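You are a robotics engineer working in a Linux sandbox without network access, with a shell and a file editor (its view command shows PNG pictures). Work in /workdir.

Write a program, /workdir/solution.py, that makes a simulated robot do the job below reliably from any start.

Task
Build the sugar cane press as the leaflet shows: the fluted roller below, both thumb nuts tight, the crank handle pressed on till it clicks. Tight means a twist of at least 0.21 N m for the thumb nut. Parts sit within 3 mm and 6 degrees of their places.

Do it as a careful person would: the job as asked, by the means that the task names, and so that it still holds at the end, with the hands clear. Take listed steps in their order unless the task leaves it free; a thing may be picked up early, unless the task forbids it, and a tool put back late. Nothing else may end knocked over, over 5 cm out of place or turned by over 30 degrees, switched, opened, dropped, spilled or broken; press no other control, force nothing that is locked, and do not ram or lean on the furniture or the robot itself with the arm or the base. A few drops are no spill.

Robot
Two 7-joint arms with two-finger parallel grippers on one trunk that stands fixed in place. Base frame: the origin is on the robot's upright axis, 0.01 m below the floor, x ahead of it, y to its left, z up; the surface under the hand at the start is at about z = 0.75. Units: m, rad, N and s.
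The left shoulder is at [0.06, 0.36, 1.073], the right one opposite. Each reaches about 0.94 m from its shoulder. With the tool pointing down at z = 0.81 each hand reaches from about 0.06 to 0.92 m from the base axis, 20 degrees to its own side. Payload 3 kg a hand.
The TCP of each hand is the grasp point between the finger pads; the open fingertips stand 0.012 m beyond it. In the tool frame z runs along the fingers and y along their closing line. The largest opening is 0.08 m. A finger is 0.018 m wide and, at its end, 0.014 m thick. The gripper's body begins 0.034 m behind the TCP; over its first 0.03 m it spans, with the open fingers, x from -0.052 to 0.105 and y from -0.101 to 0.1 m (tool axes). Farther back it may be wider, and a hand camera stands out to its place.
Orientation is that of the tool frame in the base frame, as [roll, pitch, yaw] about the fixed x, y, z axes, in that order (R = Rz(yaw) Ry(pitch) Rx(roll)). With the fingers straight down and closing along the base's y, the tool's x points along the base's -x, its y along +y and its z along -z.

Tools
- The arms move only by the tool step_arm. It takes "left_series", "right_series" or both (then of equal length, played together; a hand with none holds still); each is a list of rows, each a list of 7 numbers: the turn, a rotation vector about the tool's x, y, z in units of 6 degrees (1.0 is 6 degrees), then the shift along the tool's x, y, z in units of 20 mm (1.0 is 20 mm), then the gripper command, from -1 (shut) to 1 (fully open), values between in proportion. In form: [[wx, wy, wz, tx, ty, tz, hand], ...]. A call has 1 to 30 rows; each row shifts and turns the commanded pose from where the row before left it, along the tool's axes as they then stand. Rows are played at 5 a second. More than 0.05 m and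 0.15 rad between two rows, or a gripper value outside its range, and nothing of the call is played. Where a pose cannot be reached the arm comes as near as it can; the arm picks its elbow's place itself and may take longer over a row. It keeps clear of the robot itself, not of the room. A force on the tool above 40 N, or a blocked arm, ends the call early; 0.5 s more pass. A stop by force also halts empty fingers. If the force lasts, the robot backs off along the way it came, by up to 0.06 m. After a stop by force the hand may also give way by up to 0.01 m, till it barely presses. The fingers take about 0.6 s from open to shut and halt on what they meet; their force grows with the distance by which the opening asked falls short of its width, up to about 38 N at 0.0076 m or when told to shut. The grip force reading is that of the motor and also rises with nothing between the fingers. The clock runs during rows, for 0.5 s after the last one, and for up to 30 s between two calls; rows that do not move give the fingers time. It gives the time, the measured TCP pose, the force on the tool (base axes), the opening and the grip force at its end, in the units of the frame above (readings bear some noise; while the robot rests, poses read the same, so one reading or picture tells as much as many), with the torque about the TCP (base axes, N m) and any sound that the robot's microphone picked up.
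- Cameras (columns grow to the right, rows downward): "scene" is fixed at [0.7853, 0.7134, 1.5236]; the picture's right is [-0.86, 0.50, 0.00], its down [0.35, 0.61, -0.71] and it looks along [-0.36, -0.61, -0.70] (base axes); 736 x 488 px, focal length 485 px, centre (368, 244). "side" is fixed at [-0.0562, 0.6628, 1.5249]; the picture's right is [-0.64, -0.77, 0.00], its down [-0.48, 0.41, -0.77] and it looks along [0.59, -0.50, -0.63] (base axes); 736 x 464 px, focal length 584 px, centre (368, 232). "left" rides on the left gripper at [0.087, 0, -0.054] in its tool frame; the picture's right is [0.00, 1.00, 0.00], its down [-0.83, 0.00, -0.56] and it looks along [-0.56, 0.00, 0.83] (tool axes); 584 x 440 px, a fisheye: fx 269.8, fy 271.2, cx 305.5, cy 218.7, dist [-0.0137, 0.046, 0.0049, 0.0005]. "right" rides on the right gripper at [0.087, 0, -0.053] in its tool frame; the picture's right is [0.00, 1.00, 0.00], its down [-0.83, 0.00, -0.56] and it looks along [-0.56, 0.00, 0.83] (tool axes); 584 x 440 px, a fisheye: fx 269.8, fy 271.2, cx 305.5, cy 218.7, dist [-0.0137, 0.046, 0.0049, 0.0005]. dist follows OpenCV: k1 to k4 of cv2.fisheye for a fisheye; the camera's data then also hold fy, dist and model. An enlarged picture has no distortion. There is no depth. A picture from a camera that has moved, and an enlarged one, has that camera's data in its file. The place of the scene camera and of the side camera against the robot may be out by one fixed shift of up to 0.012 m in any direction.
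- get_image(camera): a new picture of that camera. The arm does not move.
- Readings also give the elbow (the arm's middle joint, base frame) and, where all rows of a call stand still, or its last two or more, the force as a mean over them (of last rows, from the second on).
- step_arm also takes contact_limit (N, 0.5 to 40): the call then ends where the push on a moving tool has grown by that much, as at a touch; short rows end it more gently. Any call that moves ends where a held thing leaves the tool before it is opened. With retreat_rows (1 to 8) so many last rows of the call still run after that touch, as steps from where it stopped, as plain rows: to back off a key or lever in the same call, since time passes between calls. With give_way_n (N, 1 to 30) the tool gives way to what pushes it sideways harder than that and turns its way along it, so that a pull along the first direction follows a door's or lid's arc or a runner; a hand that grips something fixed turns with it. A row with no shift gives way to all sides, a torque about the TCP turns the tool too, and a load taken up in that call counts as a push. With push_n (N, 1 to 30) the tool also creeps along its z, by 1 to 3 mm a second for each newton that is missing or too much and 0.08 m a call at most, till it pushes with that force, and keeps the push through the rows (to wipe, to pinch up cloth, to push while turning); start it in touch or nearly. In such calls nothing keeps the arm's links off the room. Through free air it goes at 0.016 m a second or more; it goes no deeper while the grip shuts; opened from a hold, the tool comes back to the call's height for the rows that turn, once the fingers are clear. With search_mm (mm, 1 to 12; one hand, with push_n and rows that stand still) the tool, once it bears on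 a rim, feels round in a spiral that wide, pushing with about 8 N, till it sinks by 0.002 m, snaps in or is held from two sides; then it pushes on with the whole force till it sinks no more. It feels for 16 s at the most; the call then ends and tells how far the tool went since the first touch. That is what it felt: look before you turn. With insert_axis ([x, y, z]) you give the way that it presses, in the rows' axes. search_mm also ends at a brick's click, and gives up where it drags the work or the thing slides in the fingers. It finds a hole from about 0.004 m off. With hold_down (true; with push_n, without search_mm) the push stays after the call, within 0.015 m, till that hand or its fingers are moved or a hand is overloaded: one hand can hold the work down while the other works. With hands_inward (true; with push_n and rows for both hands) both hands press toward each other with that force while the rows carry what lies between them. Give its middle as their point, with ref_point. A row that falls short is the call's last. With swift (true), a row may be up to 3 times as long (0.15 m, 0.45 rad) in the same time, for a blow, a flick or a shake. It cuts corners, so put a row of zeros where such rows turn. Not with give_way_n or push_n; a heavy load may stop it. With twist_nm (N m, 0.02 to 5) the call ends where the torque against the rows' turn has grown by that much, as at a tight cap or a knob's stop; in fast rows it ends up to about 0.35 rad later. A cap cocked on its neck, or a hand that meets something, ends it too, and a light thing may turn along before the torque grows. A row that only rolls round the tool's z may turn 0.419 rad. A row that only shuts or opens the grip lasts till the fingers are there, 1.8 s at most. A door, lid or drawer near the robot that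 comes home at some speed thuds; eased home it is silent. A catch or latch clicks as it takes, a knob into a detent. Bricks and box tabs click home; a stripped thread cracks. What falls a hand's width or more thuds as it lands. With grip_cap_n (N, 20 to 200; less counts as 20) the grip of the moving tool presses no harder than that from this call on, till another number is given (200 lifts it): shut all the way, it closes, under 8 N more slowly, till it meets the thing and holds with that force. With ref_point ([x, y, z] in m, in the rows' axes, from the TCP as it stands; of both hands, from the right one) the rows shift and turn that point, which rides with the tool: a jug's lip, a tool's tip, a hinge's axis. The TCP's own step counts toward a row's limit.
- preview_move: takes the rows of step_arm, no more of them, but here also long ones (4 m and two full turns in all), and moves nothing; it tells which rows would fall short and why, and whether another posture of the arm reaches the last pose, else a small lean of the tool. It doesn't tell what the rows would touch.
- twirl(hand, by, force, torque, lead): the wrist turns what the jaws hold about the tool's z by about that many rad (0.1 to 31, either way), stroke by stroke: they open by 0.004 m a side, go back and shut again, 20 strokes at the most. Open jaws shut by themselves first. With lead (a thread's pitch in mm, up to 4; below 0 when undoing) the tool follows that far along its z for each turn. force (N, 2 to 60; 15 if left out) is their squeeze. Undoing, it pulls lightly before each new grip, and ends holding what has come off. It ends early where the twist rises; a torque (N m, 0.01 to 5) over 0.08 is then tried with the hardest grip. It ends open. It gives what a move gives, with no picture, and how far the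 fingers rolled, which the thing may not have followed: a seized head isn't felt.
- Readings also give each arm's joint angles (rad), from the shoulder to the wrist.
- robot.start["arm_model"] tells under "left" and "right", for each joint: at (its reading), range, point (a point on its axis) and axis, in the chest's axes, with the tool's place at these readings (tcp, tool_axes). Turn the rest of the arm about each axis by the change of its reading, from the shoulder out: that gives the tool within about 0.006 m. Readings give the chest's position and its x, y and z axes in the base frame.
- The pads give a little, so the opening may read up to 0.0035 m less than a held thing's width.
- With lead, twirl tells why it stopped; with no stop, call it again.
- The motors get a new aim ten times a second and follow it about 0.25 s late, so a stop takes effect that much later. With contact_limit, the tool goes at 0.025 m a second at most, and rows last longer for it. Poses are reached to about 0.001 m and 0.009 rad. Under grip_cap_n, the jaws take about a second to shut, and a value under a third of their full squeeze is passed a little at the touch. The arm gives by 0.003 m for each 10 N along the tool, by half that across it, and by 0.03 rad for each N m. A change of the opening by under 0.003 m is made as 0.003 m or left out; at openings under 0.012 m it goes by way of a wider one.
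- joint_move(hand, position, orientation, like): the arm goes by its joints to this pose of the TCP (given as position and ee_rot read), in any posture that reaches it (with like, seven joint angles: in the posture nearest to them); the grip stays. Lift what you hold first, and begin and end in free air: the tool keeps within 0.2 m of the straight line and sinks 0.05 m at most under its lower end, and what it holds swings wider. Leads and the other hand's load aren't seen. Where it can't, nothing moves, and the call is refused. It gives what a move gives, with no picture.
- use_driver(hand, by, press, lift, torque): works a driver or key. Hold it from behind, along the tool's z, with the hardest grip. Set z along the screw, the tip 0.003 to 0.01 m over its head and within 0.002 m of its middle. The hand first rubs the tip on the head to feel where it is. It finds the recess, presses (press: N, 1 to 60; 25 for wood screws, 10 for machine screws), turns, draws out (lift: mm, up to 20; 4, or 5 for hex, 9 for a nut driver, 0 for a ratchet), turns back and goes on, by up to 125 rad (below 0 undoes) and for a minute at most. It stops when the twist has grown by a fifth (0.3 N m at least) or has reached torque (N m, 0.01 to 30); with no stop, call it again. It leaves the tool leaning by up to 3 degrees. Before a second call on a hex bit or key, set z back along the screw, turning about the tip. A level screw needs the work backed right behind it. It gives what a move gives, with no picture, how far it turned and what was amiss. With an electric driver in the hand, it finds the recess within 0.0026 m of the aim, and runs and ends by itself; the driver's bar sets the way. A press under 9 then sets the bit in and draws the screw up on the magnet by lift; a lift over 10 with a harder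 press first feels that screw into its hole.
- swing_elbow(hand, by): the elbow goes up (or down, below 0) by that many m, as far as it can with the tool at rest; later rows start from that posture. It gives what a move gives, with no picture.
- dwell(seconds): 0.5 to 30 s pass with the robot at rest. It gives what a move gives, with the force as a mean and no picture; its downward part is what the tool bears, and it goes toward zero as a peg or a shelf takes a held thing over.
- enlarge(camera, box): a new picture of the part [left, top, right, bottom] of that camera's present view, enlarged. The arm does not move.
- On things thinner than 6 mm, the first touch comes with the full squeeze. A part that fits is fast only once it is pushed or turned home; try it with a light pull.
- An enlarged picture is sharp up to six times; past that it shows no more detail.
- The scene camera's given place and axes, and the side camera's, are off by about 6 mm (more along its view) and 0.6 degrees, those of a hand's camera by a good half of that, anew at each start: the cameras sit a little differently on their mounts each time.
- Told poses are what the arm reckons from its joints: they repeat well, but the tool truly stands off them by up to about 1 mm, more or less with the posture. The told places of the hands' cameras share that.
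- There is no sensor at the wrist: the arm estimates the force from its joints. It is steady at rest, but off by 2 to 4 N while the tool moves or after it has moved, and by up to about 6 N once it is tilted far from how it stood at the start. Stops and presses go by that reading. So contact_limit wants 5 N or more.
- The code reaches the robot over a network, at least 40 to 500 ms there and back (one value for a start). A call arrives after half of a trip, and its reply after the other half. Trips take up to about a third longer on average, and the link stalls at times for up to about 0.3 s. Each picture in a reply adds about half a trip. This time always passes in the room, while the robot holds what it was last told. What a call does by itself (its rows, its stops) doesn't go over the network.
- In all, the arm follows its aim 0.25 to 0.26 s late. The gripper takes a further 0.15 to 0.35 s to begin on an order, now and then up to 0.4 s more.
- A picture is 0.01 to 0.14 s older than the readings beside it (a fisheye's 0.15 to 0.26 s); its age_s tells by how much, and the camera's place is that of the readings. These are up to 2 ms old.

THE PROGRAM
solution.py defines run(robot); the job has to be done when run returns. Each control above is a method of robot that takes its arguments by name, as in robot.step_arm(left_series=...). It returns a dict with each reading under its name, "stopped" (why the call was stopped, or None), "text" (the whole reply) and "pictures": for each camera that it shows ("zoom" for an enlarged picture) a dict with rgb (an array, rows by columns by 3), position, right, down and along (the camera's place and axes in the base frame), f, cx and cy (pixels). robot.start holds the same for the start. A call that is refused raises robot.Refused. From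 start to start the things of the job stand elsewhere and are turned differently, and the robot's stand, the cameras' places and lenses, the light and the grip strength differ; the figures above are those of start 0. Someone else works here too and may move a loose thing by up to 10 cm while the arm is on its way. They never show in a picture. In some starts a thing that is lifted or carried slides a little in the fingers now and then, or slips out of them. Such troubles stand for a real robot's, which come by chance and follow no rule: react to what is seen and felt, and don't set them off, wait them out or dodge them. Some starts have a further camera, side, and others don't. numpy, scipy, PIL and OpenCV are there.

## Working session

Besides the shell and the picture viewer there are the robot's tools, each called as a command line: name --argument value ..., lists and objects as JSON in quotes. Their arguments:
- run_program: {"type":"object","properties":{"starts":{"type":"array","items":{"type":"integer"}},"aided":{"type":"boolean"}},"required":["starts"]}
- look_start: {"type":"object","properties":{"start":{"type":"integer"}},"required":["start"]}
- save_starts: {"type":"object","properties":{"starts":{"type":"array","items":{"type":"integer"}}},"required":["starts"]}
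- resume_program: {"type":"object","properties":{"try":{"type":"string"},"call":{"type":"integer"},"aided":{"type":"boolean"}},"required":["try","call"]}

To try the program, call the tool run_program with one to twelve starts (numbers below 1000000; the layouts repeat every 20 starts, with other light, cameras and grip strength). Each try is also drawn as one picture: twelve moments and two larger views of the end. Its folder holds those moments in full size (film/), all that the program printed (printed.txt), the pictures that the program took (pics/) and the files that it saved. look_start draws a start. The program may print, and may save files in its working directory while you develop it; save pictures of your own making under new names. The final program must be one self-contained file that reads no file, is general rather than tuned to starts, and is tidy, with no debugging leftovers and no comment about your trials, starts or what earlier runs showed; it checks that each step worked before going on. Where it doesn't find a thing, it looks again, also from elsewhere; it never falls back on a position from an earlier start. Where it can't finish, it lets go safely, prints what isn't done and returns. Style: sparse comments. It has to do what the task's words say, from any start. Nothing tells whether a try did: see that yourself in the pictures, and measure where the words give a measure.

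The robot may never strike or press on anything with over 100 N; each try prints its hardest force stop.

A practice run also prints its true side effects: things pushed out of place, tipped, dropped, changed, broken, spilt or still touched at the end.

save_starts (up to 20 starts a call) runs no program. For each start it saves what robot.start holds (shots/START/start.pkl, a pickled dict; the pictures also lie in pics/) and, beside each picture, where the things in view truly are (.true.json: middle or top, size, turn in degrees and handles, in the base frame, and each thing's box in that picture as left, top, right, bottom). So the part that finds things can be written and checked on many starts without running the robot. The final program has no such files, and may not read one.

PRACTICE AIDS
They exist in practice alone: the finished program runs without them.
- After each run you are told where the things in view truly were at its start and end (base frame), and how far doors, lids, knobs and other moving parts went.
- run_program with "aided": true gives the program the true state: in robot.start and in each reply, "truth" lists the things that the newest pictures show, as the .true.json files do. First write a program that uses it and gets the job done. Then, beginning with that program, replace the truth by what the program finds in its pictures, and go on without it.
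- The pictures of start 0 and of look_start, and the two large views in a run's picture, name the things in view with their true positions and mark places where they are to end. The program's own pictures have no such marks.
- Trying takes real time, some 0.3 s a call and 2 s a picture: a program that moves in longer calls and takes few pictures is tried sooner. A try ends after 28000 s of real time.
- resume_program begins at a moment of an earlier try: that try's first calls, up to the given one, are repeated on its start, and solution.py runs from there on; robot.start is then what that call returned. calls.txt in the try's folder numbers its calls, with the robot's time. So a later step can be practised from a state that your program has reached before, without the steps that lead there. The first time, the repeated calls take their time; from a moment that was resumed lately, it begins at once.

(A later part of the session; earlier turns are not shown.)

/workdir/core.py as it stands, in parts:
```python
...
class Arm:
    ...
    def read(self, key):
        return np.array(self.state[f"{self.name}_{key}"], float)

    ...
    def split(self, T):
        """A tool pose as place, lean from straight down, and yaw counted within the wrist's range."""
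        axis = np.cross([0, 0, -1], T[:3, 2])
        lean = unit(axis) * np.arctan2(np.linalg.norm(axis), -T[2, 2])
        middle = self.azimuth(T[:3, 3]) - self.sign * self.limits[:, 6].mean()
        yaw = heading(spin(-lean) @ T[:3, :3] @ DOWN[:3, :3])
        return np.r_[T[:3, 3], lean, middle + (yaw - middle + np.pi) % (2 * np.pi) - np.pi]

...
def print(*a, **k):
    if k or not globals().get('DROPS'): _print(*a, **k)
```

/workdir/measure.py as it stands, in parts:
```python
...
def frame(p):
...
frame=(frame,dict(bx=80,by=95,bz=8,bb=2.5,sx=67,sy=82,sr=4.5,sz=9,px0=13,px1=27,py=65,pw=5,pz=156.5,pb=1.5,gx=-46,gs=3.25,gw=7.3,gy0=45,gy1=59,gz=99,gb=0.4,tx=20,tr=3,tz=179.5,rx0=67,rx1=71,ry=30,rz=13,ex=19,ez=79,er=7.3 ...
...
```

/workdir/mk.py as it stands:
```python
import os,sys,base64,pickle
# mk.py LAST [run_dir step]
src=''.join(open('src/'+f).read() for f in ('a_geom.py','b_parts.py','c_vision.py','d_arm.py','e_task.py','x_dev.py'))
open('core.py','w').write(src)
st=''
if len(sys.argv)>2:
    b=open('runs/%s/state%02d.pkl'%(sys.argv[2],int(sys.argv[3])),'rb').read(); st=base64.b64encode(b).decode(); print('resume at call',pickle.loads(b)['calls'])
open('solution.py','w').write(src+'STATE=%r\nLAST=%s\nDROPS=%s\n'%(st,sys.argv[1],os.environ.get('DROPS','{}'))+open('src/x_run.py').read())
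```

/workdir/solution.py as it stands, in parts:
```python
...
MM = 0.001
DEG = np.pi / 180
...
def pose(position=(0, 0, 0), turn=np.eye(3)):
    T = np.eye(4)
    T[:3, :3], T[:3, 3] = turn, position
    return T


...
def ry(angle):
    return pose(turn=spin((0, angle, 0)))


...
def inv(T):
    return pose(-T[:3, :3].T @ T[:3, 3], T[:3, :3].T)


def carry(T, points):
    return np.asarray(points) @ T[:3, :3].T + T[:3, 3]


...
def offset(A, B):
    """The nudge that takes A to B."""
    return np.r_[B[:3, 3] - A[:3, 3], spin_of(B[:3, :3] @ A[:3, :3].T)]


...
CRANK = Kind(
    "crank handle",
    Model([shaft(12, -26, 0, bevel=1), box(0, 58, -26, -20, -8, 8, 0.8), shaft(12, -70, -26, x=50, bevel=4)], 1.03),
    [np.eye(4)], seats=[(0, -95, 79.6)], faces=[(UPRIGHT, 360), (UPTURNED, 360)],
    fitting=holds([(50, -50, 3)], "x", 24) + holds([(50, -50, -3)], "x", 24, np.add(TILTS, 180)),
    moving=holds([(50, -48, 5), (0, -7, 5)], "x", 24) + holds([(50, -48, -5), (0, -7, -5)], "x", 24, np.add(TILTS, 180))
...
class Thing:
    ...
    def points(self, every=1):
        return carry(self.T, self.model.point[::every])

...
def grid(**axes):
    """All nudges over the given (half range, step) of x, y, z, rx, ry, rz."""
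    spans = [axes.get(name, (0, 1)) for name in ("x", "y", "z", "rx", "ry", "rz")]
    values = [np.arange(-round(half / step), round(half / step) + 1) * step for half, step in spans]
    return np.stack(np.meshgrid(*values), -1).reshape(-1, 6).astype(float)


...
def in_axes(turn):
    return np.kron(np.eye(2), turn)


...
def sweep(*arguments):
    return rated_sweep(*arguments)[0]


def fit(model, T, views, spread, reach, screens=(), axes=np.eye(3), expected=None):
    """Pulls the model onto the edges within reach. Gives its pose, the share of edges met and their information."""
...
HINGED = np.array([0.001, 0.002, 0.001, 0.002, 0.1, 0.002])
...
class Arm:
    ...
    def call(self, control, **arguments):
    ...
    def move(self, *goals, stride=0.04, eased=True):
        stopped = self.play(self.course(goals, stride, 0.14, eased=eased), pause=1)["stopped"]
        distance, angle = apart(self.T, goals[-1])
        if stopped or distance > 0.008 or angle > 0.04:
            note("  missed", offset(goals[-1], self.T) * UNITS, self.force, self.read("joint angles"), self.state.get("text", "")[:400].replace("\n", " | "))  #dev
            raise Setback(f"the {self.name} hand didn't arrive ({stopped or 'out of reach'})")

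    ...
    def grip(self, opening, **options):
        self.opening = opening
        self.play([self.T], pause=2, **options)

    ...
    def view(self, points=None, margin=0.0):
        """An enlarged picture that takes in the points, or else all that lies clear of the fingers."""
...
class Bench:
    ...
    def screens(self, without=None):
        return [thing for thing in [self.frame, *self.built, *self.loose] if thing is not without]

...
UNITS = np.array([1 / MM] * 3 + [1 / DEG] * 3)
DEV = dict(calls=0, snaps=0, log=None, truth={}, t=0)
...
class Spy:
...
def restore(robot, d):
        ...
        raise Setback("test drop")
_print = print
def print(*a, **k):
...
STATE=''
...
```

run_program --starts '[334,335,326,318,404,409,401,407]'

```text
start 334: the program ran to its end; ended at 1275 s after 438 calls; force stops 0; side effects: none; picture: runs/061_start334/film.png
truly, at the start (base frame, m): juice pan middle [0.564, 0.279, 0.763], turned 140.0 degrees; fluted roller middle [0.595, -0.461, 0.781], turned 173.0 degrees; smooth roller middle [0.679, -0.445, 0.781], turned 176.0 degrees; tall block middle [0.707, -0.237, 0.776], turned 119.0 degrees; short block middle [0.431, -0.205, 0.761], turned 31.0 degrees; tall block middle [0.429, -0.102, 0.776], turned 27.0 degrees; short block middle [0.722, 0.197, 0.761], turned 63.0 degrees; top bridge middle [0.539, 0.043, 0.762], turned 164.0 degrees; feed plate middle [0.716, 0.093, 0.805], turned -115.0 degrees; thumb nut middle [0.402, -0.016, 0.759], turned 77.0 degrees; thumb nut middle [0.373, -0.376, 0.759], turned -140.0 degrees; crank handle middle [0.387, -0.557, 0.761], turned 17.0 degrees; cane press leaflet middle [0.865, -0.192, 0.882], turned -93.0 degrees
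truly, at the end (base frame, m): juice pan middle [0.577, -0.203, 0.771], turned 84.0 degrees; fluted roller middle [0.574, -0.22, 0.829], turned 173.0 degrees; smooth roller middle [0.576, -0.203, 0.882], turned -6.0 degrees; tall block middle [0.569, -0.267, 0.856], turned 83.0 degrees; short block middle [0.569, -0.266, 0.894], turned -96.0 degrees; tall block middle [0.584, -0.137, 0.856], turned -96.0 degrees; short block middle [0.583, -0.138, 0.894], turned 83.0 degrees; top bridge middle [0.577, -0.202, 0.92], turned 83.0 degrees; feed plate middle [0.531, -0.198, 0.856], turned 83.0 degrees; thumb nut middle [0.604, -0.14, 0.925], turned -73.0 degrees; thumb nut middle [0.549, -0.264, 0.925], turned 120.0 degrees; crank handle middle [0.562, -0.331, 0.804], turned -6.0 degrees
Trying again: the short block isn't where it was seen.

start 335: the program ran to its end; ended at 1621 s after 604 calls; force stops 0; side effects: none; picture: runs/061_start335/film.png
truly, at the start (base frame, m): juice pan middle [0.706, 0.112, 0.749], turned -51.0 degrees; fluted roller middle [0.395, -0.41, 0.767], turned 176.0 degrees; smooth roller middle [0.478, -0.389, 0.767], turned 179.0 degrees; tall block middle [0.521, 0.003, 0.762], turned 85.0 degrees; short block middle [0.3, -0.242, 0.747], turned 51.0 degrees; tall block middle [0.349, -0.037, 0.762], turned 74.0 degrees; short block middle [0.4, 0.018, 0.747], turned 64.0 degrees; top bridge middle [0.435, 0.082, 0.748], turned -1.0 degrees; feed plate middle [0.42, 0.225, 0.791], turned -119.0 degrees; thumb nut middle [0.453, -0.038, 0.745], turned 169.0 degrees; thumb nut middle [0.6, -0.299, 0.745], turned 153.0 degrees; crank handle middle [0.29, -0.372, 0.747], turned 0.0 degrees; cane press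 leaflet middle [0.768, -0.215, 0.868], turned -94.0 degrees; plate rest middle [0.42, 0.225, 0.747], turned -119.0 degrees; roller rest middle [0.436, -0.391, 0.742], turned -88.0 degrees
truly, at the end (base frame, m): juice pan middle [0.461, -0.172, 0.757], turned -93.0 degrees; fluted roller middle [0.46, -0.19, 0.815], turned 177.0 degrees; smooth roller middle [0.461, -0.172, 0.868], turned 177.0 degrees; tall block middle [0.457, -0.238, 0.842], turned 87.0 degrees; short block middle [0.465, -0.107, 0.88], turned -94.0 degrees; tall block middle [0.464, -0.107, 0.842], turned -93.0 degrees; short block middle [0.457, -0.238, 0.88], turned -93.0 degrees; top bridge middle [0.462, -0.172, 0.906], turned -93.0 degrees; feed plate middle [0.415, -0.169, 0.842], turned 87.0 degrees; thumb nut middle [0.437, -0.236, 0.911], turned -175.0 degrees; thumb nut middle [0.485, -0.108, 0.911], turned -72.0 degrees; crank handle middle [0.454, -0.302, 0.79], turned -3.0 degrees
Trying again: the left hand didn't arrive (out of reach).
Trying again: the left hand didn't arrive (stopped in row 5 (left hand): the held thing left the tool; the commanded pose is now the measured one).
Trying again: the right hand didn't arrive (stopped in row 26 (right hand): the held thing left the tool; the commanded pose is now the measured one).
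Trying again: the right hand didn't arrive (stopped in row 18 (right hand): the held thing left the tool; the commanded pose is now the measured one).
Trying again: the left hand didn't arrive (out of reach).
Trying again: the left hand didn't arrive (stopped in row 30 (left hand): the held thing left the tool; the commanded pose is now the measured one).

start 326: the program ran to its end; ended at 1388 s after 506 calls; force stops 0; side effects: none; picture: runs/061_start326/film.png
truly, at the start (base frame, m): juice pan middle [0.392, 0.21, 0.759], turned -106.0 degrees; fluted roller middle [0.397, -0.353, 0.777], turned 170.0 degrees; smooth roller middle [0.482, -0.341, 0.777], turned 173.0 degrees; tall block middle [0.621, -0.222, 0.771], turned -163.0 degrees; short block middle [0.327, 0.33, 0.757], turned -54.0 degrees; tall block middle [0.29, -0.159, 0.771], turned -105.0 degrees; short block middle [0.331, 0.004, 0.757], turned 173.0 degrees; top bridge middle [0.595, 0.039, 0.758], turned -62.0 degrees; feed plate middle [0.653, 0.265, 0.801], turned -104.0 degrees; thumb nut middle [0.605, -0.301, 0.755], turned -135.0 degrees; thumb nut middle [0.436, -0.499, 0.755], turned -77.0 degrees; crank handle middle [0.272, -0.442, 0.757], turned -7.0 degrees; plate rest middle [0.653, 0.265, 0.757], turned -104.0 degrees; roller rest middle [0.44, -0.339, 0.752], turned -94.0 degrees; cane press leaflet middle [0.786, -0.151, 0.878], turned -90.0 degrees
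truly, at the end (base frame, m): juice pan middle [0.47, -0.104, 0.767], turned -91.0 degrees; fluted roller middle [0.469, -0.122, 0.824], turned 178.0 degrees; smooth roller middle [0.47, -0.104, 0.878], turned 178.0 degrees; tall block middle [0.467, -0.169, 0.851], turned 88.0 degrees; short block middle [0.473, -0.039, 0.89], turned -91.0 degrees; tall block middle [0.473, -0.039, 0.851], turned 88.0 degrees; short block middle [0.468, -0.169, 0.89], turned 88.0 degrees; top bridge middle [0.471, -0.104, 0.915], turned -92.0 degrees; feed plate middle [0.423, -0.101, 0.851], turned 88.0 degrees; thumb nut middle [0.493, -0.04, 0.92], turned 31.0 degrees; thumb nut middle [0.447, -0.168, 0.92], turned -2.0 degrees; crank handle middle [0.464, -0.234, 0.799], turned 177.0 degrees
Trying again: the right hand didn't arrive (stopped in row 13 (right hand): the held thing left the tool; the commanded pose is now the measured one).
Trying again: the juice pan isn't where it was seen.
Trying again: the left hand didn't arrive (out of reach).

start 318: the program ran to its end; ended at 1162 s after 418 calls; force stops 0; side effects: none; picture: runs/061_start318/film.png
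truly, at the start (base frame, m): juice pan middle [0.35, 0.264, 0.764], turned -142.0 degrees; fluted roller middle [0.481, -0.483, 0.782], turned -169.0 degrees; smooth roller middle [0.556, -0.442, 0.782], turned -166.0 degrees; tall block middle [0.351, 0.034, 0.776], turned -147.0 degrees; short block middle [0.321, -0.03, 0.762], turned -73.0 degrees; tall block middle [0.381, -0.176, 0.776], turned 113.0 degrees; short block middle [0.332, -0.301, 0.762], turned 112.0 degrees; top bridge middle [0.518, 0.038, 0.763], turned 41.0 degrees; feed plate middle [0.507, 0.177, 0.806], turned -69.0 degrees; thumb nut middle [0.298, -0.356, 0.76], turned 94.0 degrees; thumb nut middle [0.666, -0.221, 0.76], turned 5.0 degrees; crank handle middle [0.342, -0.492, 0.762], turned 0.0 degrees; plate rest middle [0.507, 0.177, 0.762], turned -69.0 degrees; roller rest middle [0.516, -0.454, 0.757], turned -73.0 degrees; cane press leaflet middle [0.826, -0.188, 0.883], turned -86.0 degrees
truly, at the end (base frame, m): juice pan middle [0.507, -0.19, 0.772], turned 93.0 degrees; fluted roller middle [0.508, -0.208, 0.83], turned -177.0 degrees; smooth roller middle [0.507, -0.19, 0.883], turned 3.0 degrees; tall block middle [0.51, -0.255, 0.856], turned 93.0 degrees; short block middle [0.511, -0.255, 0.895], turned -87.0 degrees; tall block middle [0.504, -0.125, 0.856], turned 93.0 degrees; short block middle [0.504, -0.125, 0.895], turned 93.0 degrees; top bridge middle [0.507, -0.19, 0.92], turned -87.0 degrees; feed plate middle [0.461, -0.193, 0.857], turned -87.0 degrees; thumb nut middle [0.491, -0.256, 0.925], turned -1.0 degrees; thumb nut middle [0.524, -0.124, 0.925], turned 106.0 degrees; crank handle middle [0.514, -0.319, 0.805], turned 8.0 degrees

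start 404: the program ran to its end; ended at 1779 s after 628 calls; force stops 0; side effects: none; picture: runs/061_start404/film.png
truly, at the start (base frame, m): juice pan middle [0.37, 0.241, 0.762], turned 83.0 degrees; fluted roller middle [0.495, -0.385, 0.78], turned 172.0 degrees; smooth roller middle [0.579, -0.369, 0.78], turned 175.0 degrees; tall block middle [0.516, 0.17, 0.775], turned -94.0 degrees; short block middle [0.271, 0.001, 0.76], turned 56.0 degrees; tall block middle [0.386, -0.024, 0.775], turned -36.0 degrees; short block middle [0.338, -0.155, 0.76], turned -133.0 degrees; top bridge middle [0.457, 0.062, 0.761], turned 11.0 degrees; feed plate middle [0.501, 0.249, 0.804], turned -66.0 degrees; thumb nut middle [0.617, -0.258, 0.758], turned -167.0 degrees; thumb nut middle [0.387, -0.282, 0.758], turned 81.0 degrees; crank handle middle [0.398, -0.403, 0.76], turned -4.0 degrees; plate rest middle [0.501, 0.249, 0.76], turned -66.0 degrees; roller rest middle [0.537, -0.368, 0.755], turned -92.0 degrees; cane press leaflet middle [0.799, -0.215, 0.881], turned -86.0 degrees
truly, at the end (base frame, m): juice pan middle [0.491, -0.131, 0.77], turned 91.0 degrees; fluted roller middle [0.492, -0.149, 0.828], turned -179.0 degrees; smooth roller middle [0.492, -0.131, 0.881], turned -179.0 degrees; tall block middle [0.493, -0.196, 0.855], turned -89.0 degrees; short block middle [0.491, -0.066, 0.893], turned 90.0 degrees; tall block middle [0.491, -0.066, 0.855], turned 91.0 degrees; short block middle [0.493, -0.197, 0.893], turned -89.0 degrees; top bridge middle [0.492, -0.132, 0.919], turned -90.0 degrees; feed plate middle [0.446, -0.131, 0.855], turned -89.0 degrees; thumb nut middle [0.511, -0.066, 0.924], turned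 -54.0 degrees; thumb nut middle [0.472, -0.196, 0.924], turned 123.0 degrees; crank handle middle [0.493, -0.261, 0.803], turned 177.0 degrees
Trying again: the right hand didn't arrive (stopped in row 4 (right hand): the held thing left the tool; the commanded pose is now the measured one).
Trying again: the left hand didn't arrive (stopped in row 11 (left hand): the held thing left the tool; the commanded pose is now the measured one).
Trying again: the left hand didn't arrive (out of reach).
Trying again: the left hand didn't arrive (stopped in row 26 (left hand): the held thing left the tool; the commanded pose is now the measured one).
Trying again: the crank handle isn't where it was seen.

start 409: the program ran to its end; ended at 1120 s after 411 calls; force stops 0; side effects: none; picture: runs/061_start409/film.png
truly, at the start (base frame, m): juice pan middle [0.495, 0.165, 0.748], turned -23.0 degrees; fluted roller middle [0.729, -0.52, 0.765], turned -162.0 degrees; smooth roller middle [0.799, -0.47, 0.765], turned -159.0 degrees; tall block middle [0.678, 0.229, 0.76], turned -178.0 degrees; short block middle [0.558, -0.062, 0.745], turned -53.0 degrees; tall block middle [0.572, 0.039, 0.76], turned 159.0 degrees; short block middle [0.491, -0.114, 0.745], turned 103.0 degrees; top bridge middle [0.759, 0.015, 0.747], turned -17.0 degrees; feed plate middle [0.63, 0.134, 0.79], turned -61.0 degrees; thumb nut middle [0.51, -0.21, 0.744], turned 78.0 degrees; thumb nut middle [0.594, -0.384, 0.744], turned 164.0 degrees; crank handle middle [0.48, -0.588, 0.746], turned 3.0 degrees; plate rest middle [0.63, 0.134, 0.746], turned -61.0 degrees; palm knob middle [0.499, 0.457, 0.751], turned -87.0 degrees; roller rest middle [0.76, -0.487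, 0.74], turned -66.0 degrees
truly, at the end (base frame, m): juice pan middle [0.65, -0.225, 0.756], turned -87.0 degrees; fluted roller middle [0.65, -0.244, 0.813], turned -177.0 degrees; smooth roller middle [0.649, -0.226, 0.866], turned -177.0 degrees; tall block middle [0.645, -0.161, 0.84], turned -87.0 degrees; short block middle [0.653, -0.29, 0.878], turned -87.0 degrees; tall block middle [0.653, -0.291, 0.84], turned 94.0 degrees; short block middle [0.645, -0.161, 0.878], turned 93.0 degrees; top bridge middle [0.649, -0.226, 0.904], turned 93.0 degrees; feed plate middle [0.603, -0.229, 0.84], turned -87.0 degrees; thumb nut middle [0.633, -0.292, 0.909], turned 138.0 degrees; thumb nut middle [0.665, -0.16, 0.909], turned 166.0 degrees; crank handle middle [0.657, -0.356, 0.788], turned 8.0 degrees

start 401: the program ran to its end; ended at 1264 s after 442 calls; force stops 0; side effects: none; picture: runs/061_start401/film.png
truly, at the start (base frame, m): juice pan middle [0.428, 0.194, 0.745], turned -123.0 degrees; fluted roller middle [0.44, -0.473, 0.763], turned 173.0 degrees; smooth roller middle [0.524, -0.456, 0.763], turned 177.0 degrees; tall block middle [0.496, -0.034, 0.758], turned 161.0 degrees; short block middle [0.393, -0.152, 0.743], turned 20.0 degrees; tall block middle [0.348, 0.053, 0.758], turned 178.0 degrees; short block middle [0.428, -0.023, 0.743], turned -120.0 degrees; top bridge middle [0.651, -0.082, 0.744], turned -77.0 degrees; feed plate middle [0.681, 0.129, 0.787], turned -118.0 degrees; thumb nut middle [0.42, -0.094, 0.741], turned 167.0 degrees; thumb nut middle [0.372, -0.267, 0.741], turned -144.0 degrees; crank handle middle [0.308, -0.542, 0.743], turned -23.0 degrees; roller rest middle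 [0.482, -0.456, 0.738], turned -90.0 degrees; cane press leaflet middle [0.818, -0.248, 0.864], turned -90.0 degrees; plate rest middle [0.681, 0.129, 0.743], turned -118.0 degrees
truly, at the end (base frame, m): juice pan middle [0.523, -0.217, 0.753], turned 85.0 degrees; fluted roller middle [0.52, -0.234, 0.811], turned 175.0 degrees; smooth roller middle [0.522, -0.218, 0.864], turned -5.0 degrees; tall block middle [0.527, -0.152, 0.838], turned 85.0 degrees; short block middle [0.516, -0.282, 0.876], turned 85.0 degrees; tall block middle [0.516, -0.282, 0.838], turned -95.0 degrees; short block middle [0.527, -0.152, 0.876], turned -96.0 degrees; top bridge middle [0.523, -0.217, 0.902], turned -95.0 degrees; feed plate middle [0.476, -0.212, 0.838], turned 85.0 degrees; thumb nut middle [0.496, -0.28, 0.907], turned 112.0 degrees; thumb nut middle [0.547, -0.154, 0.907], turned -65.0 degrees; crank handle middle [0.509, -0.345, 0.786], turned 175.0 degrees
Trying again: the left hand didn't arrive (stopped in row 1 (left hand): the held thing left the tool; the commanded pose is now the measured one).

start 407: the program ran to its end; ended at 1317 s after 471 calls; force stops 0; side effects: none; picture: runs/061_start407/film.png
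truly, at the start (base frame, m): juice pan middle [0.379, 0.14, 0.753], turned 35.0 degrees; fluted roller middle [0.505, -0.412, 0.77], turned 173.0 degrees; smooth roller middle [0.589, -0.395, 0.77], turned 177.0 degrees; tall block middle [0.376, -0.126, 0.765], turned 64.0 degrees; short block middle [0.381, -0.212, 0.75], turned -133.0 degrees; tall block middle [0.598, 0.033, 0.765], turned 16.0 degrees; short block middle [0.391, -0.023, 0.75], turned 9.0 degrees; top bridge middle [0.57, 0.121, 0.752], turned 178.0 degrees; feed plate middle [0.555, 0.228, 0.795], turned -103.0 degrees; thumb nut middle [0.652, -0.141, 0.749], turned 157.0 degrees; thumb nut middle [0.406, -0.512, 0.749], turned -163.0 degrees; crank handle middle [0.363, -0.426, 0.751], turned 20.0 degrees; plate rest middle [0.555, 0.228, 0.751], turned -103.0 degrees; cane press leaflet middle [0.791, 0.002, 0.871], turned -85.0 degrees; roller rest middle [0.547, -0.394, 0.745], turned -91.0 degrees
truly, at the end (base frame, m): juice pan middle [0.523, -0.126, 0.761], turned 94.0 degrees; fluted roller middle [0.524, -0.143, 0.818], turned -176.0 degrees; smooth roller middle [0.523, -0.126, 0.871], turned -176.0 degrees; tall block middle [0.519, -0.061, 0.845], turned -86.0 degrees; short block middle [0.519, -0.061, 0.883], turned -87.0 degrees; tall block middle [0.527, -0.19, 0.845], turned -87.0 degrees; short block middle [0.527, -0.19, 0.883], turned -86.0 degrees; top bridge middle [0.523, -0.126, 0.909], turned -87.0 degrees; feed plate middle [0.477, -0.128, 0.845], turned -86.0 degrees; thumb nut middle [0.539, -0.06, 0.914], turned -98.0 degrees; thumb nut middle [0.507, -0.192, 0.914], turned -18.0 degrees; crank handle middle [0.529, -0.255, 0.793], turned -176.0 degrees
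Trying again: the right hand didn't arrive (stopped in row 4 (right hand): the held thing left the tool; the commanded pose is now the measured one).
Trying again: the left hand didn't arrive (stopped in row 4 (left hand): the held thing left the tool; the commanded pose is now the measured one).
```

```bash
cd /workdir && ls -la solution.py solution_v12.py && tail -c 300 solution.py; echo; for s in 335 326 404; do echo == $s; grep -B4 -A1 "SETBACK.*out of reach" runs/061_start$s/log.txt | cut -c1-330; done; echo; grep -h "jointly\|hung\|DONE\|FAILED" runs/061_start*/log.txt | cut -c1-130
```

```text
-rw-r--r-- 1 agent agent 114090 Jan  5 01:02 solution.py
-rw-r--r-- 1 agent agent 103305 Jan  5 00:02 solution_v12.py
 job.built.append(Thing(steps[n][0].model, shift(2.0), steps[n][0]))
        dump(job, LAST)
        for a in job.arms: job.park(a)
        note('DONE', DEV['t'], round(time.time() - t0))
    except Exception as e:
        traceback.print_exc(file=DEV['log']); print('EXC', e)
    DEV['log'].close()

== 335
  77   settled [ 0.2  0.1 13.8  0.   0.  -0.1] [-0.9 -0.7 -1.3]
  78   lowered [ 1.2 -1.5  2.6 -0.4 -1.4 -0.3] [-1.3  0.6  3.3] wanted 0
  79   lowered [-0.2 -0.5  0.6 -0.3 -0.3 -0.3] [-0.7 -1.3  5.2] wanted 0
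  81   missed [ 2.5   0.2  -5.2   1.    2.75 -0.11] [-0.7 -0.7  0. ] [-1.52 -0.74  2.48  1.89  0.67  0.76 -1.08] time_s: 152.7 | left_position: [0.4024, -0.1554, 0.8135] | left_ee_rot: [-3.122, -0.009, 1.499] | left_wrist_force: [-0.7, -0.7, 0.0] | left_moment: [0.07, -0.15, -0.24] | left_width: 0.0129 | left_finger_force: 0.0 |
  81 SETBACK the left hand didn't arrive (out of reach)
  96   guess juice pan 0.96 [  2.9   2.5  11.6  -1.2  -1.1 179.6]
--
 522 PREVIEW left hand would fall short: row 9, 10 (row 9: the arm is stretched; short by 0.024 m and 0.017 rad; another posture of the arm reaches the last pose)
 523   plan left  cost 2.30 width 0.024 [ 316. -387.  751.    0.    0.    0. -269.] [ 500. -320.  836.   -1.  -20.   -0. -273.]
 526 SHORT left hand out of reach, approached as far as the arm can: row 6 (row 6: the arm would meet the other arm; short by 0.021 m and 0.087 rad)
 526   missed [ 1.34 29.34 12.3   0.11  0.02  7.76] [-1.3  1.   0.5] [ 0.58  1.44  1.37  1.19 -1.37  1.43 -2.82] time_s: 1424.5 | left_position: [0.2778, -0.3586, 0.8531] | left_ee_rot: [3.14, 0.002, -1.423] | left_wrist_force: [-1.3, 1.0, 0.5] | left_moment: [0.01, -0.2, -0.14] | left_width: 0.0801 | left_finger_force: 0.1 | le
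 526 SETBACK the left hand didn't arrive (out of reach)
 527 SHORT left hand out of reach, approached as far as the arm can: row 1 (row 1: the arm would meet the other arm; short by 0.01 m and 0.0 rad)
== 326
 441 PREVIEW left hand would fall short: row 3, 4, 5 (row 3: the arm would meet the other arm; short by 0.056 m and 0.017 rad; no clear posture reaches the last pose from here)
 441   plan left stop cost 3.09 width 0.024 [ 297. -460.  762.  -22.    3.    0.  -97.] [ 478.   89.  763.  -19.   12.    0. -122.]
 443 SHORT left hand out of reach, approached as far as the arm can: row 12 (row 12: the arm would meet the other arm; short by 0.037 m and 0.035 rad)
 443   missed [20.63 44.96 81.96  2.83 -0.06  0.47] [-3.1 -2.6 -0.6] [ 0.66  1.08  0.97  1.27 -0.86  0.89 -0.05] time_s: 1243.5 | left_position: [0.2778, -0.4104, 0.9336] | left_ee_rot: [-3.136, 0.334, 1.459] | left_wrist_force: [-3.1, -2.6, -0.6] | left_moment: [0.24, -0.42, 0.22] | left_width: 0.0796 | left_finger_force: 0.2 |
 443 SETBACK the left hand didn't arrive (out of reach)
 446   plan left stop cost 3.03 width 0.024 [ 252. -413.  762.   -7.    1.    0.  -97.] [ 456.  161.  763.    4.    6.    0. -212.]
== 404
 300 STEP 6 short block 663.6 982
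 300   plan left stop cost 3.42 width 0.038 [ 350. -153.  767.   51.  -18.    0. -110.] [ 617.   94.  769.  -18.   31.    0. -149.]
 302 SHORT left hand out of reach, approached as far as the arm can: row 24 (row 24: the arm would meet the other arm; short by 0.005 m and 0.052 rad)
 302   missed [ 5.49  3.48 18.16 -2.88 -1.76  2.7 ] [0.3 1.1 0. ] [ 0.56  1.09  1.04  1.47 -1.11  2.06 -0.08] time_s: 682.6 | left_position: [0.3183, -0.1361, 0.8753] | left_ee_rot: [3.069, -0.903, 1.333] | left_wrist_force: [0.3, 1.1, 0.0] | left_moment: [-0.02, -0.03, -0.12] | left_width: 0.0799 | left_finger_force: 0.1 | left
 302 SETBACK the left hand didn't arrive (out of reach)
 305   plan left stop cost 4.64 width 0.023600000000000003 [ 338. -139.  767.  -18.  -51.   -0. -200.] [ 324.   94.  783.   31.   18.    0. -239.]

  53 jointly right [ 506.1 -190.3  749.9    0.     0.1    3. ] [-3.04 -1.28  5.73  0.02  1.87 -3.81]
  53 jointly left [ 506.6 -190.   749.9    0.     0.1    3. ] [-0.04  1.51  3.14  2.33  4.12 -1.37]
 416   hung 0.9 [ 0.17  1.08 -0.08  0.04 -0.02 -0.03]
 418 DONE 1162.1 1258
  54 jointly right [ 471.1 -104.   746.    -0.1   -0.1   -2.3] [-2.61  3.83 -7.13  2.4   3.91  2.96]
  54 jointly left [ 471.1 -103.7  745.8   -0.1   -0.1   -2.3] [-1.45 -3.34  0.01 -0.18  5.17  2.17]
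 504   hung 0.91 [-0.79  2.51 -0.67 -0.03  1.18  0.03]
 506 DONE 1388.2 1600
  53 jointly right [ 575.8 -201.7  749.2   -0.     0.1   -6.6] [ 2.   -1.93  0.4  -1.12  1.1  -2.25]
  53 jointly left [ 576.1 -201.5  749.1   -0.     0.1   -6.6] [-0.56  2.56  0.15  3.36  0.53  2.13]
 436   hung 0.93 [-0.03  0.74 -0.07 -0.11 -0.55  0.02]
 438 DONE 1274.7 1439
  54 jointly right [ 461.5 -172.5  736.2   -0.    -0.    -3.2] [ 2.54 -0.29  3.8   0.59  3.13  3.82]
  54 jointly left [ 462.6 -172.9  736.6   -0.    -0.1   -3.2] [ 3.92  2.8   1.8   0.58  1.42 -7.25]
 602   hung 0.92 [-0.88  0.25  0.02 -0.11 -0.93  0.01]
 604 DONE 1621.2 1857
  53 jointly right [ 521.9 -216.5  731.6    0.    -0.    -5. ] [-3.05  0.43 -6.2   0.98  1.73 -1.04]
  53 jointly left [ 522.  -216.3  731.7    0.    -0.    -5. ] [-0.78  0.41  2.81  6.   -4.69  0.95]
 440   hung 0.94 [ 0.1   0.81  0.17  0.26  3.62 -0.03]
 442 DONE 1263.6 1490
  53 jointly right [ 491.9 -131.5  748.4   -0.     0.     0.5] [-0.56  4.84  1.19 -2.82  1.65  3.46]
  53 jointly left [ 492.3 -131.1  748.3   -0.     0.     0.5] [-0.65  4.96  3.77 -1.52 -0.49  1.84]
 626   hung 0.9 [-0.14  0.36  0.26 -0.05  0.01 -0.01]
 628 DONE 1778.7 2021
  53 jointly right [ 523.3 -125.9  739.2   -0.1    0.     3.6] [ 2.97  0.71 -2.13 -0.45 -0.08  0.19]
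  53 jointly left [ 522.5 -126.4  739.1   -0.1    0.     3.6] [ 2.18  1.11  7.09 -0.22  3.71  2.05]
 469   hung 0.92 [ 0.69  1.62 -0.48 -0.32  4.48  0.03]
 471 DONE 1316.5 1485
  54 jointly right [ 649.5 -226.4  734.2   -0.    -0.1    3.3] [0.39 2.33 5.96 0.39 3.55 5.29]
  54 jointly left [ 649.6 -225.8  734.2   -0.    -0.1    3.3] [-2.22  2.28  1.63  6.41 -6.01  0.81]
 409   hung 0.87 [-0.55  0.13 -0.55  0.03 -0.07  0.01]
 411 DONE 1120.4 1243
```

```bash
cd /workdir && for s in 401 407 335 318; do echo == $s; grep " hang \|hung" runs/061_start$s/log.txt | cut -c1-140; done; python3 - <<'EOF'
import glob,re,numpy as np
rows=[]
for f in sorted(glob.glob('runs/0*/log.txt')):
    if int(f[5:8])<30: continue
    L=open(f).read().split('\n')
    for i,l in enumerate(L):
        if ' hung ' in l and ' hang ' in L[i-2]:
            n=lambda s:[float(x) for x in re.findall(r'-?\d+\.?\d*',s)]
            h=n(l.split('[')[1]); g=n(L[i-2].split('[')[2]); w=n(L[i-2].split('hang')[1])[0]
            rows.append((f[5:8]+'/'+f.split('start')[1][:-8],h[4],h[0],g[0],w))
a=np.array([r[1:] for r in rows]); print(len(a),np.sort(np.abs(a[:,0])).round(1)); print('corr with hand x miss',np.corrcoef(a[:,0],a[:,2])[0,1], np.abs(a[:,2]).max())
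EOF
grep -n "CRANK" src/b_parts.py | head; grep -n -A8 "^CRANK" src/b_parts.py | cut -c1-150
```

```text
== 401
 435   hang 0.06 [-0.77 -1.33  1.64] [-0.07 -0.08  0.49  0.   -0.38 -0.36]
 436   hang 0.0419 [-0.66 -1.34  1.59] [-0.07 -0.08  0.59  0.   -0.38 -0.36]
 437   hang 0.0249 [-0.76 -1.43  1.61] [-0.17 -0.08  0.49  0.   -0.38 -0.36]
 438   hang 0.0399 [-0.67 -1.45  1.62] [-0.07 -0.08  0.59  0.   -0.38 -0.36]
 440   hung 0.94 [ 0.1   0.81  0.17  0.26  3.62 -0.03]
== 407
 464   hang 0.0596 [1.04 1.39 1.16] [-0.87  0.43 -0.35 -0.02  0.07  0.  ]
 465   hang 0.0418 [1.05 1.4  1.14] [-0.87  0.43 -0.35 -0.02  0.07  0.  ]
 466   hang 0.0246 [1.06 1.42 1.16] [-0.87  0.43 -0.35 -0.02  0.07  0.  ]
 467   hang 0.0396 [1.08 1.4  1.22] [-0.97  0.43 -0.35 -0.02  0.07  0.  ]
 469   hung 0.92 [ 0.69  1.62 -0.48 -0.32  4.48  0.03]
== 335
 597   hang 0.0597 [ 1.77 -1.18  1.25] [-0.63  0.18  0.08 -0.06  0.02  0.5 ]
 598   hang 0.0417 [ 1.76 -1.21  1.2 ] [-0.63  0.18  0.08 -0.06  0.02  0.5 ]
 599   hang 0.0247 [ 1.78 -1.21  1.21] [-0.63  0.18  0.08 -0.06  0.02  0.5 ]
 600   hang 0.0396 [ 1.82 -1.21  1.22] [-0.63  0.18  0.08 -0.06  0.02  0.5 ]
 602   hung 0.92 [-0.88  0.25  0.02 -0.11 -0.93  0.01]
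== 318
 411   hang 0.0599 [ 0.76 -0.78  0.21] [ 0.31  0.45 -0.16 -0.01 -0.04  0.38]
 412   hang 0.0419 [ 0.71 -0.81  0.17] [ 0.31  0.45 -0.16 -0.01 -0.04  0.38]
 413   hang 0.025 [ 0.74 -0.82  0.21] [ 0.31  0.45 -0.16 -0.01 -0.04  0.38]
 414   hang 0.0398 [ 0.81 -0.81  0.25] [ 0.31  0.45 -0.16 -0.01 -0.04  0.38]
 416   hung 0.9 [ 0.17  1.08 -0.08  0.04 -0.02 -0.03]
52 [0.  0.  0.  0.  0.  0.  0.1 0.1 0.1 0.1 0.1 0.1 0.1 0.2 0.2 0.2 0.2 0.3
 0.3 0.3 0.3 0.4 0.4 0.5 0.5 0.6 0.6 0.6 0.7 0.7 0.7 0.8 0.9 0.9 1.1 1.2
 1.2 1.5 1.7 2.  2.  2.1 2.4 2.5 2.6 2.8 3.  3.3 3.4 3.6 4.4 4.5]
corr with hand x miss -0.28211167636395534 1.17
167:CRANK = Kind(
174:ORDER = [PAN, FLUTED, TALL, SMOOTH, SHORT, BRIDGE, NUT, PLATE, CRANK]
167:CRANK = Kind(
168-    "crank handle",
169-    Model([shaft(12, -26, 0, bevel=1), box(0, 58, -26, -20, -8, 8, 0.8), shaft(12, -70, -26, x=50, bevel=4)], 1.03),
170-    [np.eye(4)], seats=[(0, -95, 79.6)], faces=[(UPRIGHT, 360), (UPTURNED, 360)],
171-    fitting=holds([(50, -50, 3)], "x", 24) + holds([(50, -50, -3)], "x", 24, np.add(TILTS, 180)),
172-    moving=holds([(50, -48, 5), (0, -7, 5)], "x", 24) + holds([(50, -48, -5), (0, -7, -5)], "x", 24, np.add(TILTS, 180))
173-    + holds([(50, -45, 5), (50, -45, -5)], "y", 50, ALL_ROUND), stages=(31, 20))
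174-ORDER = [PAN, FLUTED, TALL, SMOOTH, SHORT, BRIDGE, NUT, PLATE, CRANK]
175-SURE = 0.55
```

```bash
cd /workdir && tail -22 runs/061_start407/log.txt | cut -c1-150; cat > x_exp.py <<'EOF'
def run(robot):
    DEV.update(log=open('log.txt', 'w'), calls=0)
    robot = Spy(robot); job = restore(robot, pickle.loads(base64.b64decode(STATE)))
    arm = min(job.arms, key=lambda a: a.T[2, 3]); crank = job.built[-1]; seat = CRANK.seats[0]
    crank.T = arm.frame @ seat @ ry(90 * DEG); T0 = arm.T
    def look(tag):
        views = [arm.view(crank.points(5), 0.025)]
        steps = grid(y=(0.003, MM), ry=(40 * DEG, 2 * DEG)) @ in_axes(job.frame.T[:3, :3]).T
        T = sweep(crank.model, crank.T, views, steps, 0.002, job.screens(crank), crank.T[:3, 3])
        T, score, _ = fit(crank.model, T, views, HINGED, 0.003, job.screens(crank), job.frame.T[:3, :3])
        print(tag, round(score, 2), offset(crank.T, T) * UNITS, 'hand', (carry(inv(arm.frame), arm.T[:3, 3]) / MM).round(1))
    arm.opening = 0.08; look('before')
    for o in (0.06, 0.042, 0.025, 0.04):
        arm.grip(o); look(o)
    arm.call('dwell', seconds=3); look('later')
    for dx in (2, 4, 6, 9, 0, -3, -6, -9, 0):
        arm.grip(0.06); arm.move(pose(dx * MM * job.frame.T[:3, 0]) @ T0)
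        arm.grip(0.042); arm.grip(0.025); look(f'{dx} shut'); arm.grip(0.045); arm.call('dwell', seconds=2); look(f'{dx} free')
EOF
python3 mk.py 12 061_start407 12 && python3 - <<'EOF'
s=open('solution.py').read(); s=s[:s.index('_print = print')]+open('x_exp.py').read(); open('solution.py','w').write(s)
EOF
```

```text
 438   sighted 0.81 [ 1.28  1.04 -0.06 -0.03  0.03  0.32]
 440   sighted 0.8 [-0.21  0.12 -0.02 -0.04  0.04  0.04]
 444   gripped [-0.04 -0.38 -0.05 -0.03 -0.29  0.3 ] width 22.9 35.4
 445   carry 20 [38, 47, 50, 51, 51, 50, 122]
 448   in hand 0.85 0.84 0.84 [ 0.86  0.14 -0.03  0.11  0.51  0.01] 
 448   frame 0.85 [-0.3   0.78 -0.73 -0.01 -0.06  0.02]
 450   leg [ -0.6 -19.8   0.4   0.3   0.3   0. ] [ 1.  -0.5 -0.1]
 452   in hand 0.82 0.82 0.82 [ 0.02 -0.27 -0.09 -0.05  0.2  -0.01] 
 452   frame 0.85 [ 0.12  0.88 -0.42 -0.01 -0.05  0.02]
 453   settled [ -0.2 -20.2   0.3  -0.2  -0.1   0. ] [ 0.7  0.4 -0.5]
 454   lowered [ 0.4 -0.1 -0.5 -0.6 -0.2  0.2] [ 1.4 -5.2  0.1] wanted 0
 455 SOUND heard snap
 455   pushed 12 [ 1.   1.9 -0.2 -0.4 -0.1 -0.2] [  2.15 -10.96  -0.6 ]
 456   drawn back [ 1.   1.8 -0.2 -0.5 -0.2 -0.4] [-0.22 -3.51  0.31]
 457   drawn back [ 0.8  1.9 -0.1 -0.5 -0.2 -0.5] [ 2.26 -1.1  -0.22]
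 458   drawn back [ 0.8  0.6  0.2 -0.2  0.  -0.3] [ 0.26  2.87 -0.05]
 464   hang 0.0596 [1.04 1.39 1.16] [-0.87  0.43 -0.35 -0.02  0.07  0.  ]
 465   hang 0.0418 [1.05 1.4  1.14] [-0.87  0.43 -0.35 -0.02  0.07  0.  ]
 466   hang 0.0246 [1.06 1.42 1.16] [-0.87  0.43 -0.35 -0.02  0.07  0.  ]
 467   hang 0.0396 [1.08 1.4  1.22] [-0.97  0.43 -0.35 -0.02  0.07  0.  ]
 469   hung 0.92 [ 0.69  1.62 -0.48 -0.32  4.48  0.03]
 471 DONE 1316.5 1485
resume at call 469
```

resume_program --try "061_start407" --call 463

```text
start 407: the program crashed; ended at 1303 s after 0 calls; force stops 0; side effects: none; picture: runs/062_start407/film.png
truly, at the start (base frame, m): juice pan middle [0.379, 0.14, 0.753], turned 35.0 degrees; fluted roller middle [0.505, -0.412, 0.77], turned 173.0 degrees; smooth roller middle [0.589, -0.395, 0.77], turned 177.0 degrees; tall block middle [0.376, -0.126, 0.765], turned 64.0 degrees; short block middle [0.381, -0.212, 0.75], turned -133.0 degrees; tall block middle [0.598, 0.033, 0.765], turned 16.0 degrees; short block middle [0.391, -0.023, 0.75], turned 9.0 degrees; top bridge middle [0.57, 0.121, 0.752], turned 178.0 degrees; feed plate middle [0.555, 0.228, 0.795], turned -103.0 degrees; thumb nut middle [0.652, -0.141, 0.749], turned 157.0 degrees; thumb nut middle [0.406, -0.512, 0.749], turned -163.0 degrees; crank handle middle [0.363, -0.426, 0.751], turned 20.0 degrees; plate rest middle [0.555, 0.228, 0.751], turned -103.0 degrees; cane press leaflet middle [0.791, 0.002, 0.871], turned -85.0 degrees; roller rest middle [0.547, -0.394, 0.745], turned -91.0 degrees
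truly, at the end (base frame, m): juice pan middle [0.523, -0.126, 0.761], turned 94.0 degrees; fluted roller middle [0.524, -0.144, 0.818], turned -176.0 degrees; smooth roller middle [0.523, -0.126, 0.871], turned -176.0 degrees; tall block middle [0.519, -0.061, 0.845], turned -86.0 degrees; short block middle [0.519, -0.061, 0.883], turned -87.0 degrees; tall block middle [0.527, -0.19, 0.845], turned -87.0 degrees; short block middle [0.527, -0.19, 0.883], turned -86.0 degrees; top bridge middle [0.523, -0.126, 0.909], turned -87.0 degrees; feed plate middle [0.477, -0.128, 0.845], turned -86.0 degrees; thumb nut middle [0.539, -0.06, 0.914], turned -98.0 degrees; thumb nut middle [0.507, -0.192, 0.914], turned -18.0 degrees; crank handle middle [0.522, -0.255, 0.795], turned -176.0 degrees; roller rest middle [0.547, -0.394, 0.745], turned -91.0 degrees; cane press leaflet middle [0.791, 0.002, 0.871], turned -85.0 degrees
Traceback (most recent call last):
  File "solution.py", line 2157, in run
    robot = Spy(robot); job = restore(robot, pickle.loads(base64.b64decode(STATE)))
                                                                           ^^^^^
NameError: name 'STATE' is not defined. Did you mean: 'PLATE'?
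```

```bash
cd /workdir && python3 mk.py 12 061_start407 12 && cat x_exp.py >> solution.py && python3 -c "import solution; print(bool(solution.STATE))"
```

```text
resume at call 469
True
```

resume_program --try "061_start407" --call 463

```text
start 407: the program ran to its end; ended at 1410 s after 84 calls; force stops 0; side effects: none; picture: runs/063_start407/film.png
truly, at the start (base frame, m): juice pan middle [0.379, 0.14, 0.753], turned 35.0 degrees; fluted roller middle [0.505, -0.412, 0.77], turned 173.0 degrees; smooth roller middle [0.589, -0.395, 0.77], turned 177.0 degrees; tall block middle [0.376, -0.126, 0.765], turned 64.0 degrees; short block middle [0.381, -0.212, 0.75], turned -133.0 degrees; tall block middle [0.598, 0.033, 0.765], turned 16.0 degrees; short block middle [0.391, -0.023, 0.75], turned 9.0 degrees; top bridge middle [0.57, 0.121, 0.752], turned 178.0 degrees; feed plate middle [0.555, 0.228, 0.795], turned -103.0 degrees; thumb nut middle [0.652, -0.141, 0.749], turned 157.0 degrees; thumb nut middle [0.406, -0.512, 0.749], turned -163.0 degrees; crank handle middle [0.363, -0.426, 0.751], turned 20.0 degrees; plate rest middle [0.555, 0.228, 0.751], turned -103.0 degrees; cane press leaflet middle [0.791, 0.002, 0.871], turned -85.0 degrees; roller rest middle [0.547, -0.394, 0.745], turned -91.0 degrees
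truly, at the end (base frame, m): juice pan middle [0.523, -0.126, 0.761], turned 94.0 degrees; fluted roller middle [0.524, -0.143, 0.818], turned -176.0 degrees; smooth roller middle [0.523, -0.126, 0.871], turned -176.0 degrees; tall block middle [0.519, -0.061, 0.845], turned -86.0 degrees; short block middle [0.519, -0.061, 0.883], turned -87.0 degrees; tall block middle [0.527, -0.19, 0.845], turned -87.0 degrees; short block middle [0.527, -0.19, 0.883], turned -86.0 degrees; top bridge middle [0.523, -0.126, 0.909], turned -87.0 degrees; feed plate middle [0.477, -0.128, 0.845], turned -86.0 degrees; thumb nut middle [0.539, -0.06, 0.914], turned -98.0 degrees; thumb nut middle [0.507, -0.192, 0.914], turned -18.0 degrees; crank handle middle [0.529, -0.255, 0.793], turned -176.0 degrees; roller rest middle [0.547, -0.394, 0.745], turned -91.0 degrees; cane press leaflet middle [0.791, 0.002, 0.871], turned -85.0 degrees
before 0.96 [-0.09  1.38 -0.26 -1.37 21.7   0.01] hand [  -0.8 -149.4   32.3]
0.06 0.97 [-0.07  1.34 -0.33 -1.37 21.7   0.  ] hand [  -0.8 -149.4   32.3]
0.042 0.95 [ 0.21  1.78 -0.27 -0.58  9.2   0.01] hand [  -0.8 -149.4   32.3]
0.025 0.97 [-0.14  1.23 -0.24 -0.09  1.57  0.01] hand [  -0.8 -149.4   32.3]
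0.04 0.96 [ 0.16  1.21 -0.25 -0.27  4.4   0.  ] hand [  -0.8 -149.4   32.3]
later 0.95 [ 0.18  1.22 -0.35 -0.27  4.4   0.  ] hand [  -0.8 -149.4   32.3]
2 shut 0.98 [ 0.26  1.4  -0.31  0.03 -0.16  0.01] hand [   1.  -149.3   32.4]
2 free 0.97 [ 0.38  1.41 -0.3  -0.04  0.92  0.01] hand [   0.9 -149.3   32.3]
4 shut 0.98 [ 0.2   1.18 -0.26  0.18 -2.61  0.01] hand [   2.9 -149.7   32.3]
4 free 0.97 [ 0.28  1.29 -0.27  0.14 -1.86  0.  ] hand [   3.  -149.7   32.3]
6 shut 0.94 [ 0.23  1.28 -0.4   0.5  -7.66  0.01] hand [   6.2 -149.2   32.3]
6 free 0.96 [ 0.16  1.74 -0.32  0.53 -8.07  0.01] hand [   6.2 -149.2   32.3]
9 shut 0.95 [ 0.06  1.49 -0.27  0.53 -8.06  0.  ] hand [   7.7 -149.5   32.2]
9 free 0.96 [ 0.04  1.84 -0.23  0.53 -8.06  0.  ] hand [   7.7 -149.5   32.2]
0 shut 0.95 [ 0.49  1.23 -0.26 -0.04  0.88  0.01] hand [  -1.1 -149.9   32.4]
0 free 0.95 [ 0.49  1.23 -0.27 -0.04  0.89  0.01] hand [  -1.1 -149.9   32.4]
-3 shut 0.98 [ 0.3   1.37 -0.45 -0.27  4.48  0.01] hand [  -3.  -149.5   32.1]
-3 free 0.97 [ 0.29  1.37 -0.47 -0.28  4.7   0.01] hand [  -3.  -149.5   32.1]
-6 shut 0.98 [ 0.37  1.56 -0.34 -0.57  9.17  0.01] hand [  -7.  -148.8   32.5]
-6 free 0.96 [ 0.39  1.9  -0.29 -0.57  9.19  0.01] hand [  -7.  -148.8   32.5]
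-9 shut 0.96 [ 0.43  1.53 -0.3  -0.68 10.94  0.01] hand [  -9.5 -149.3   32.5]
-9 free 0.95 [ 0.22  1.21 -0.38 -0.56  9.12  0.01] hand [  -9.6 -149.4   32.5]
0 shut 0.98 [ 0.12  1.47 -0.23 -0.11  1.98  0.01] hand [  -1.3 -149.9   31.7]
0 free 0.96 [ 0.42  1.47 -0.22 -0.29  4.72  0.  ] hand [  -1.3 -149.9   31.7]
```

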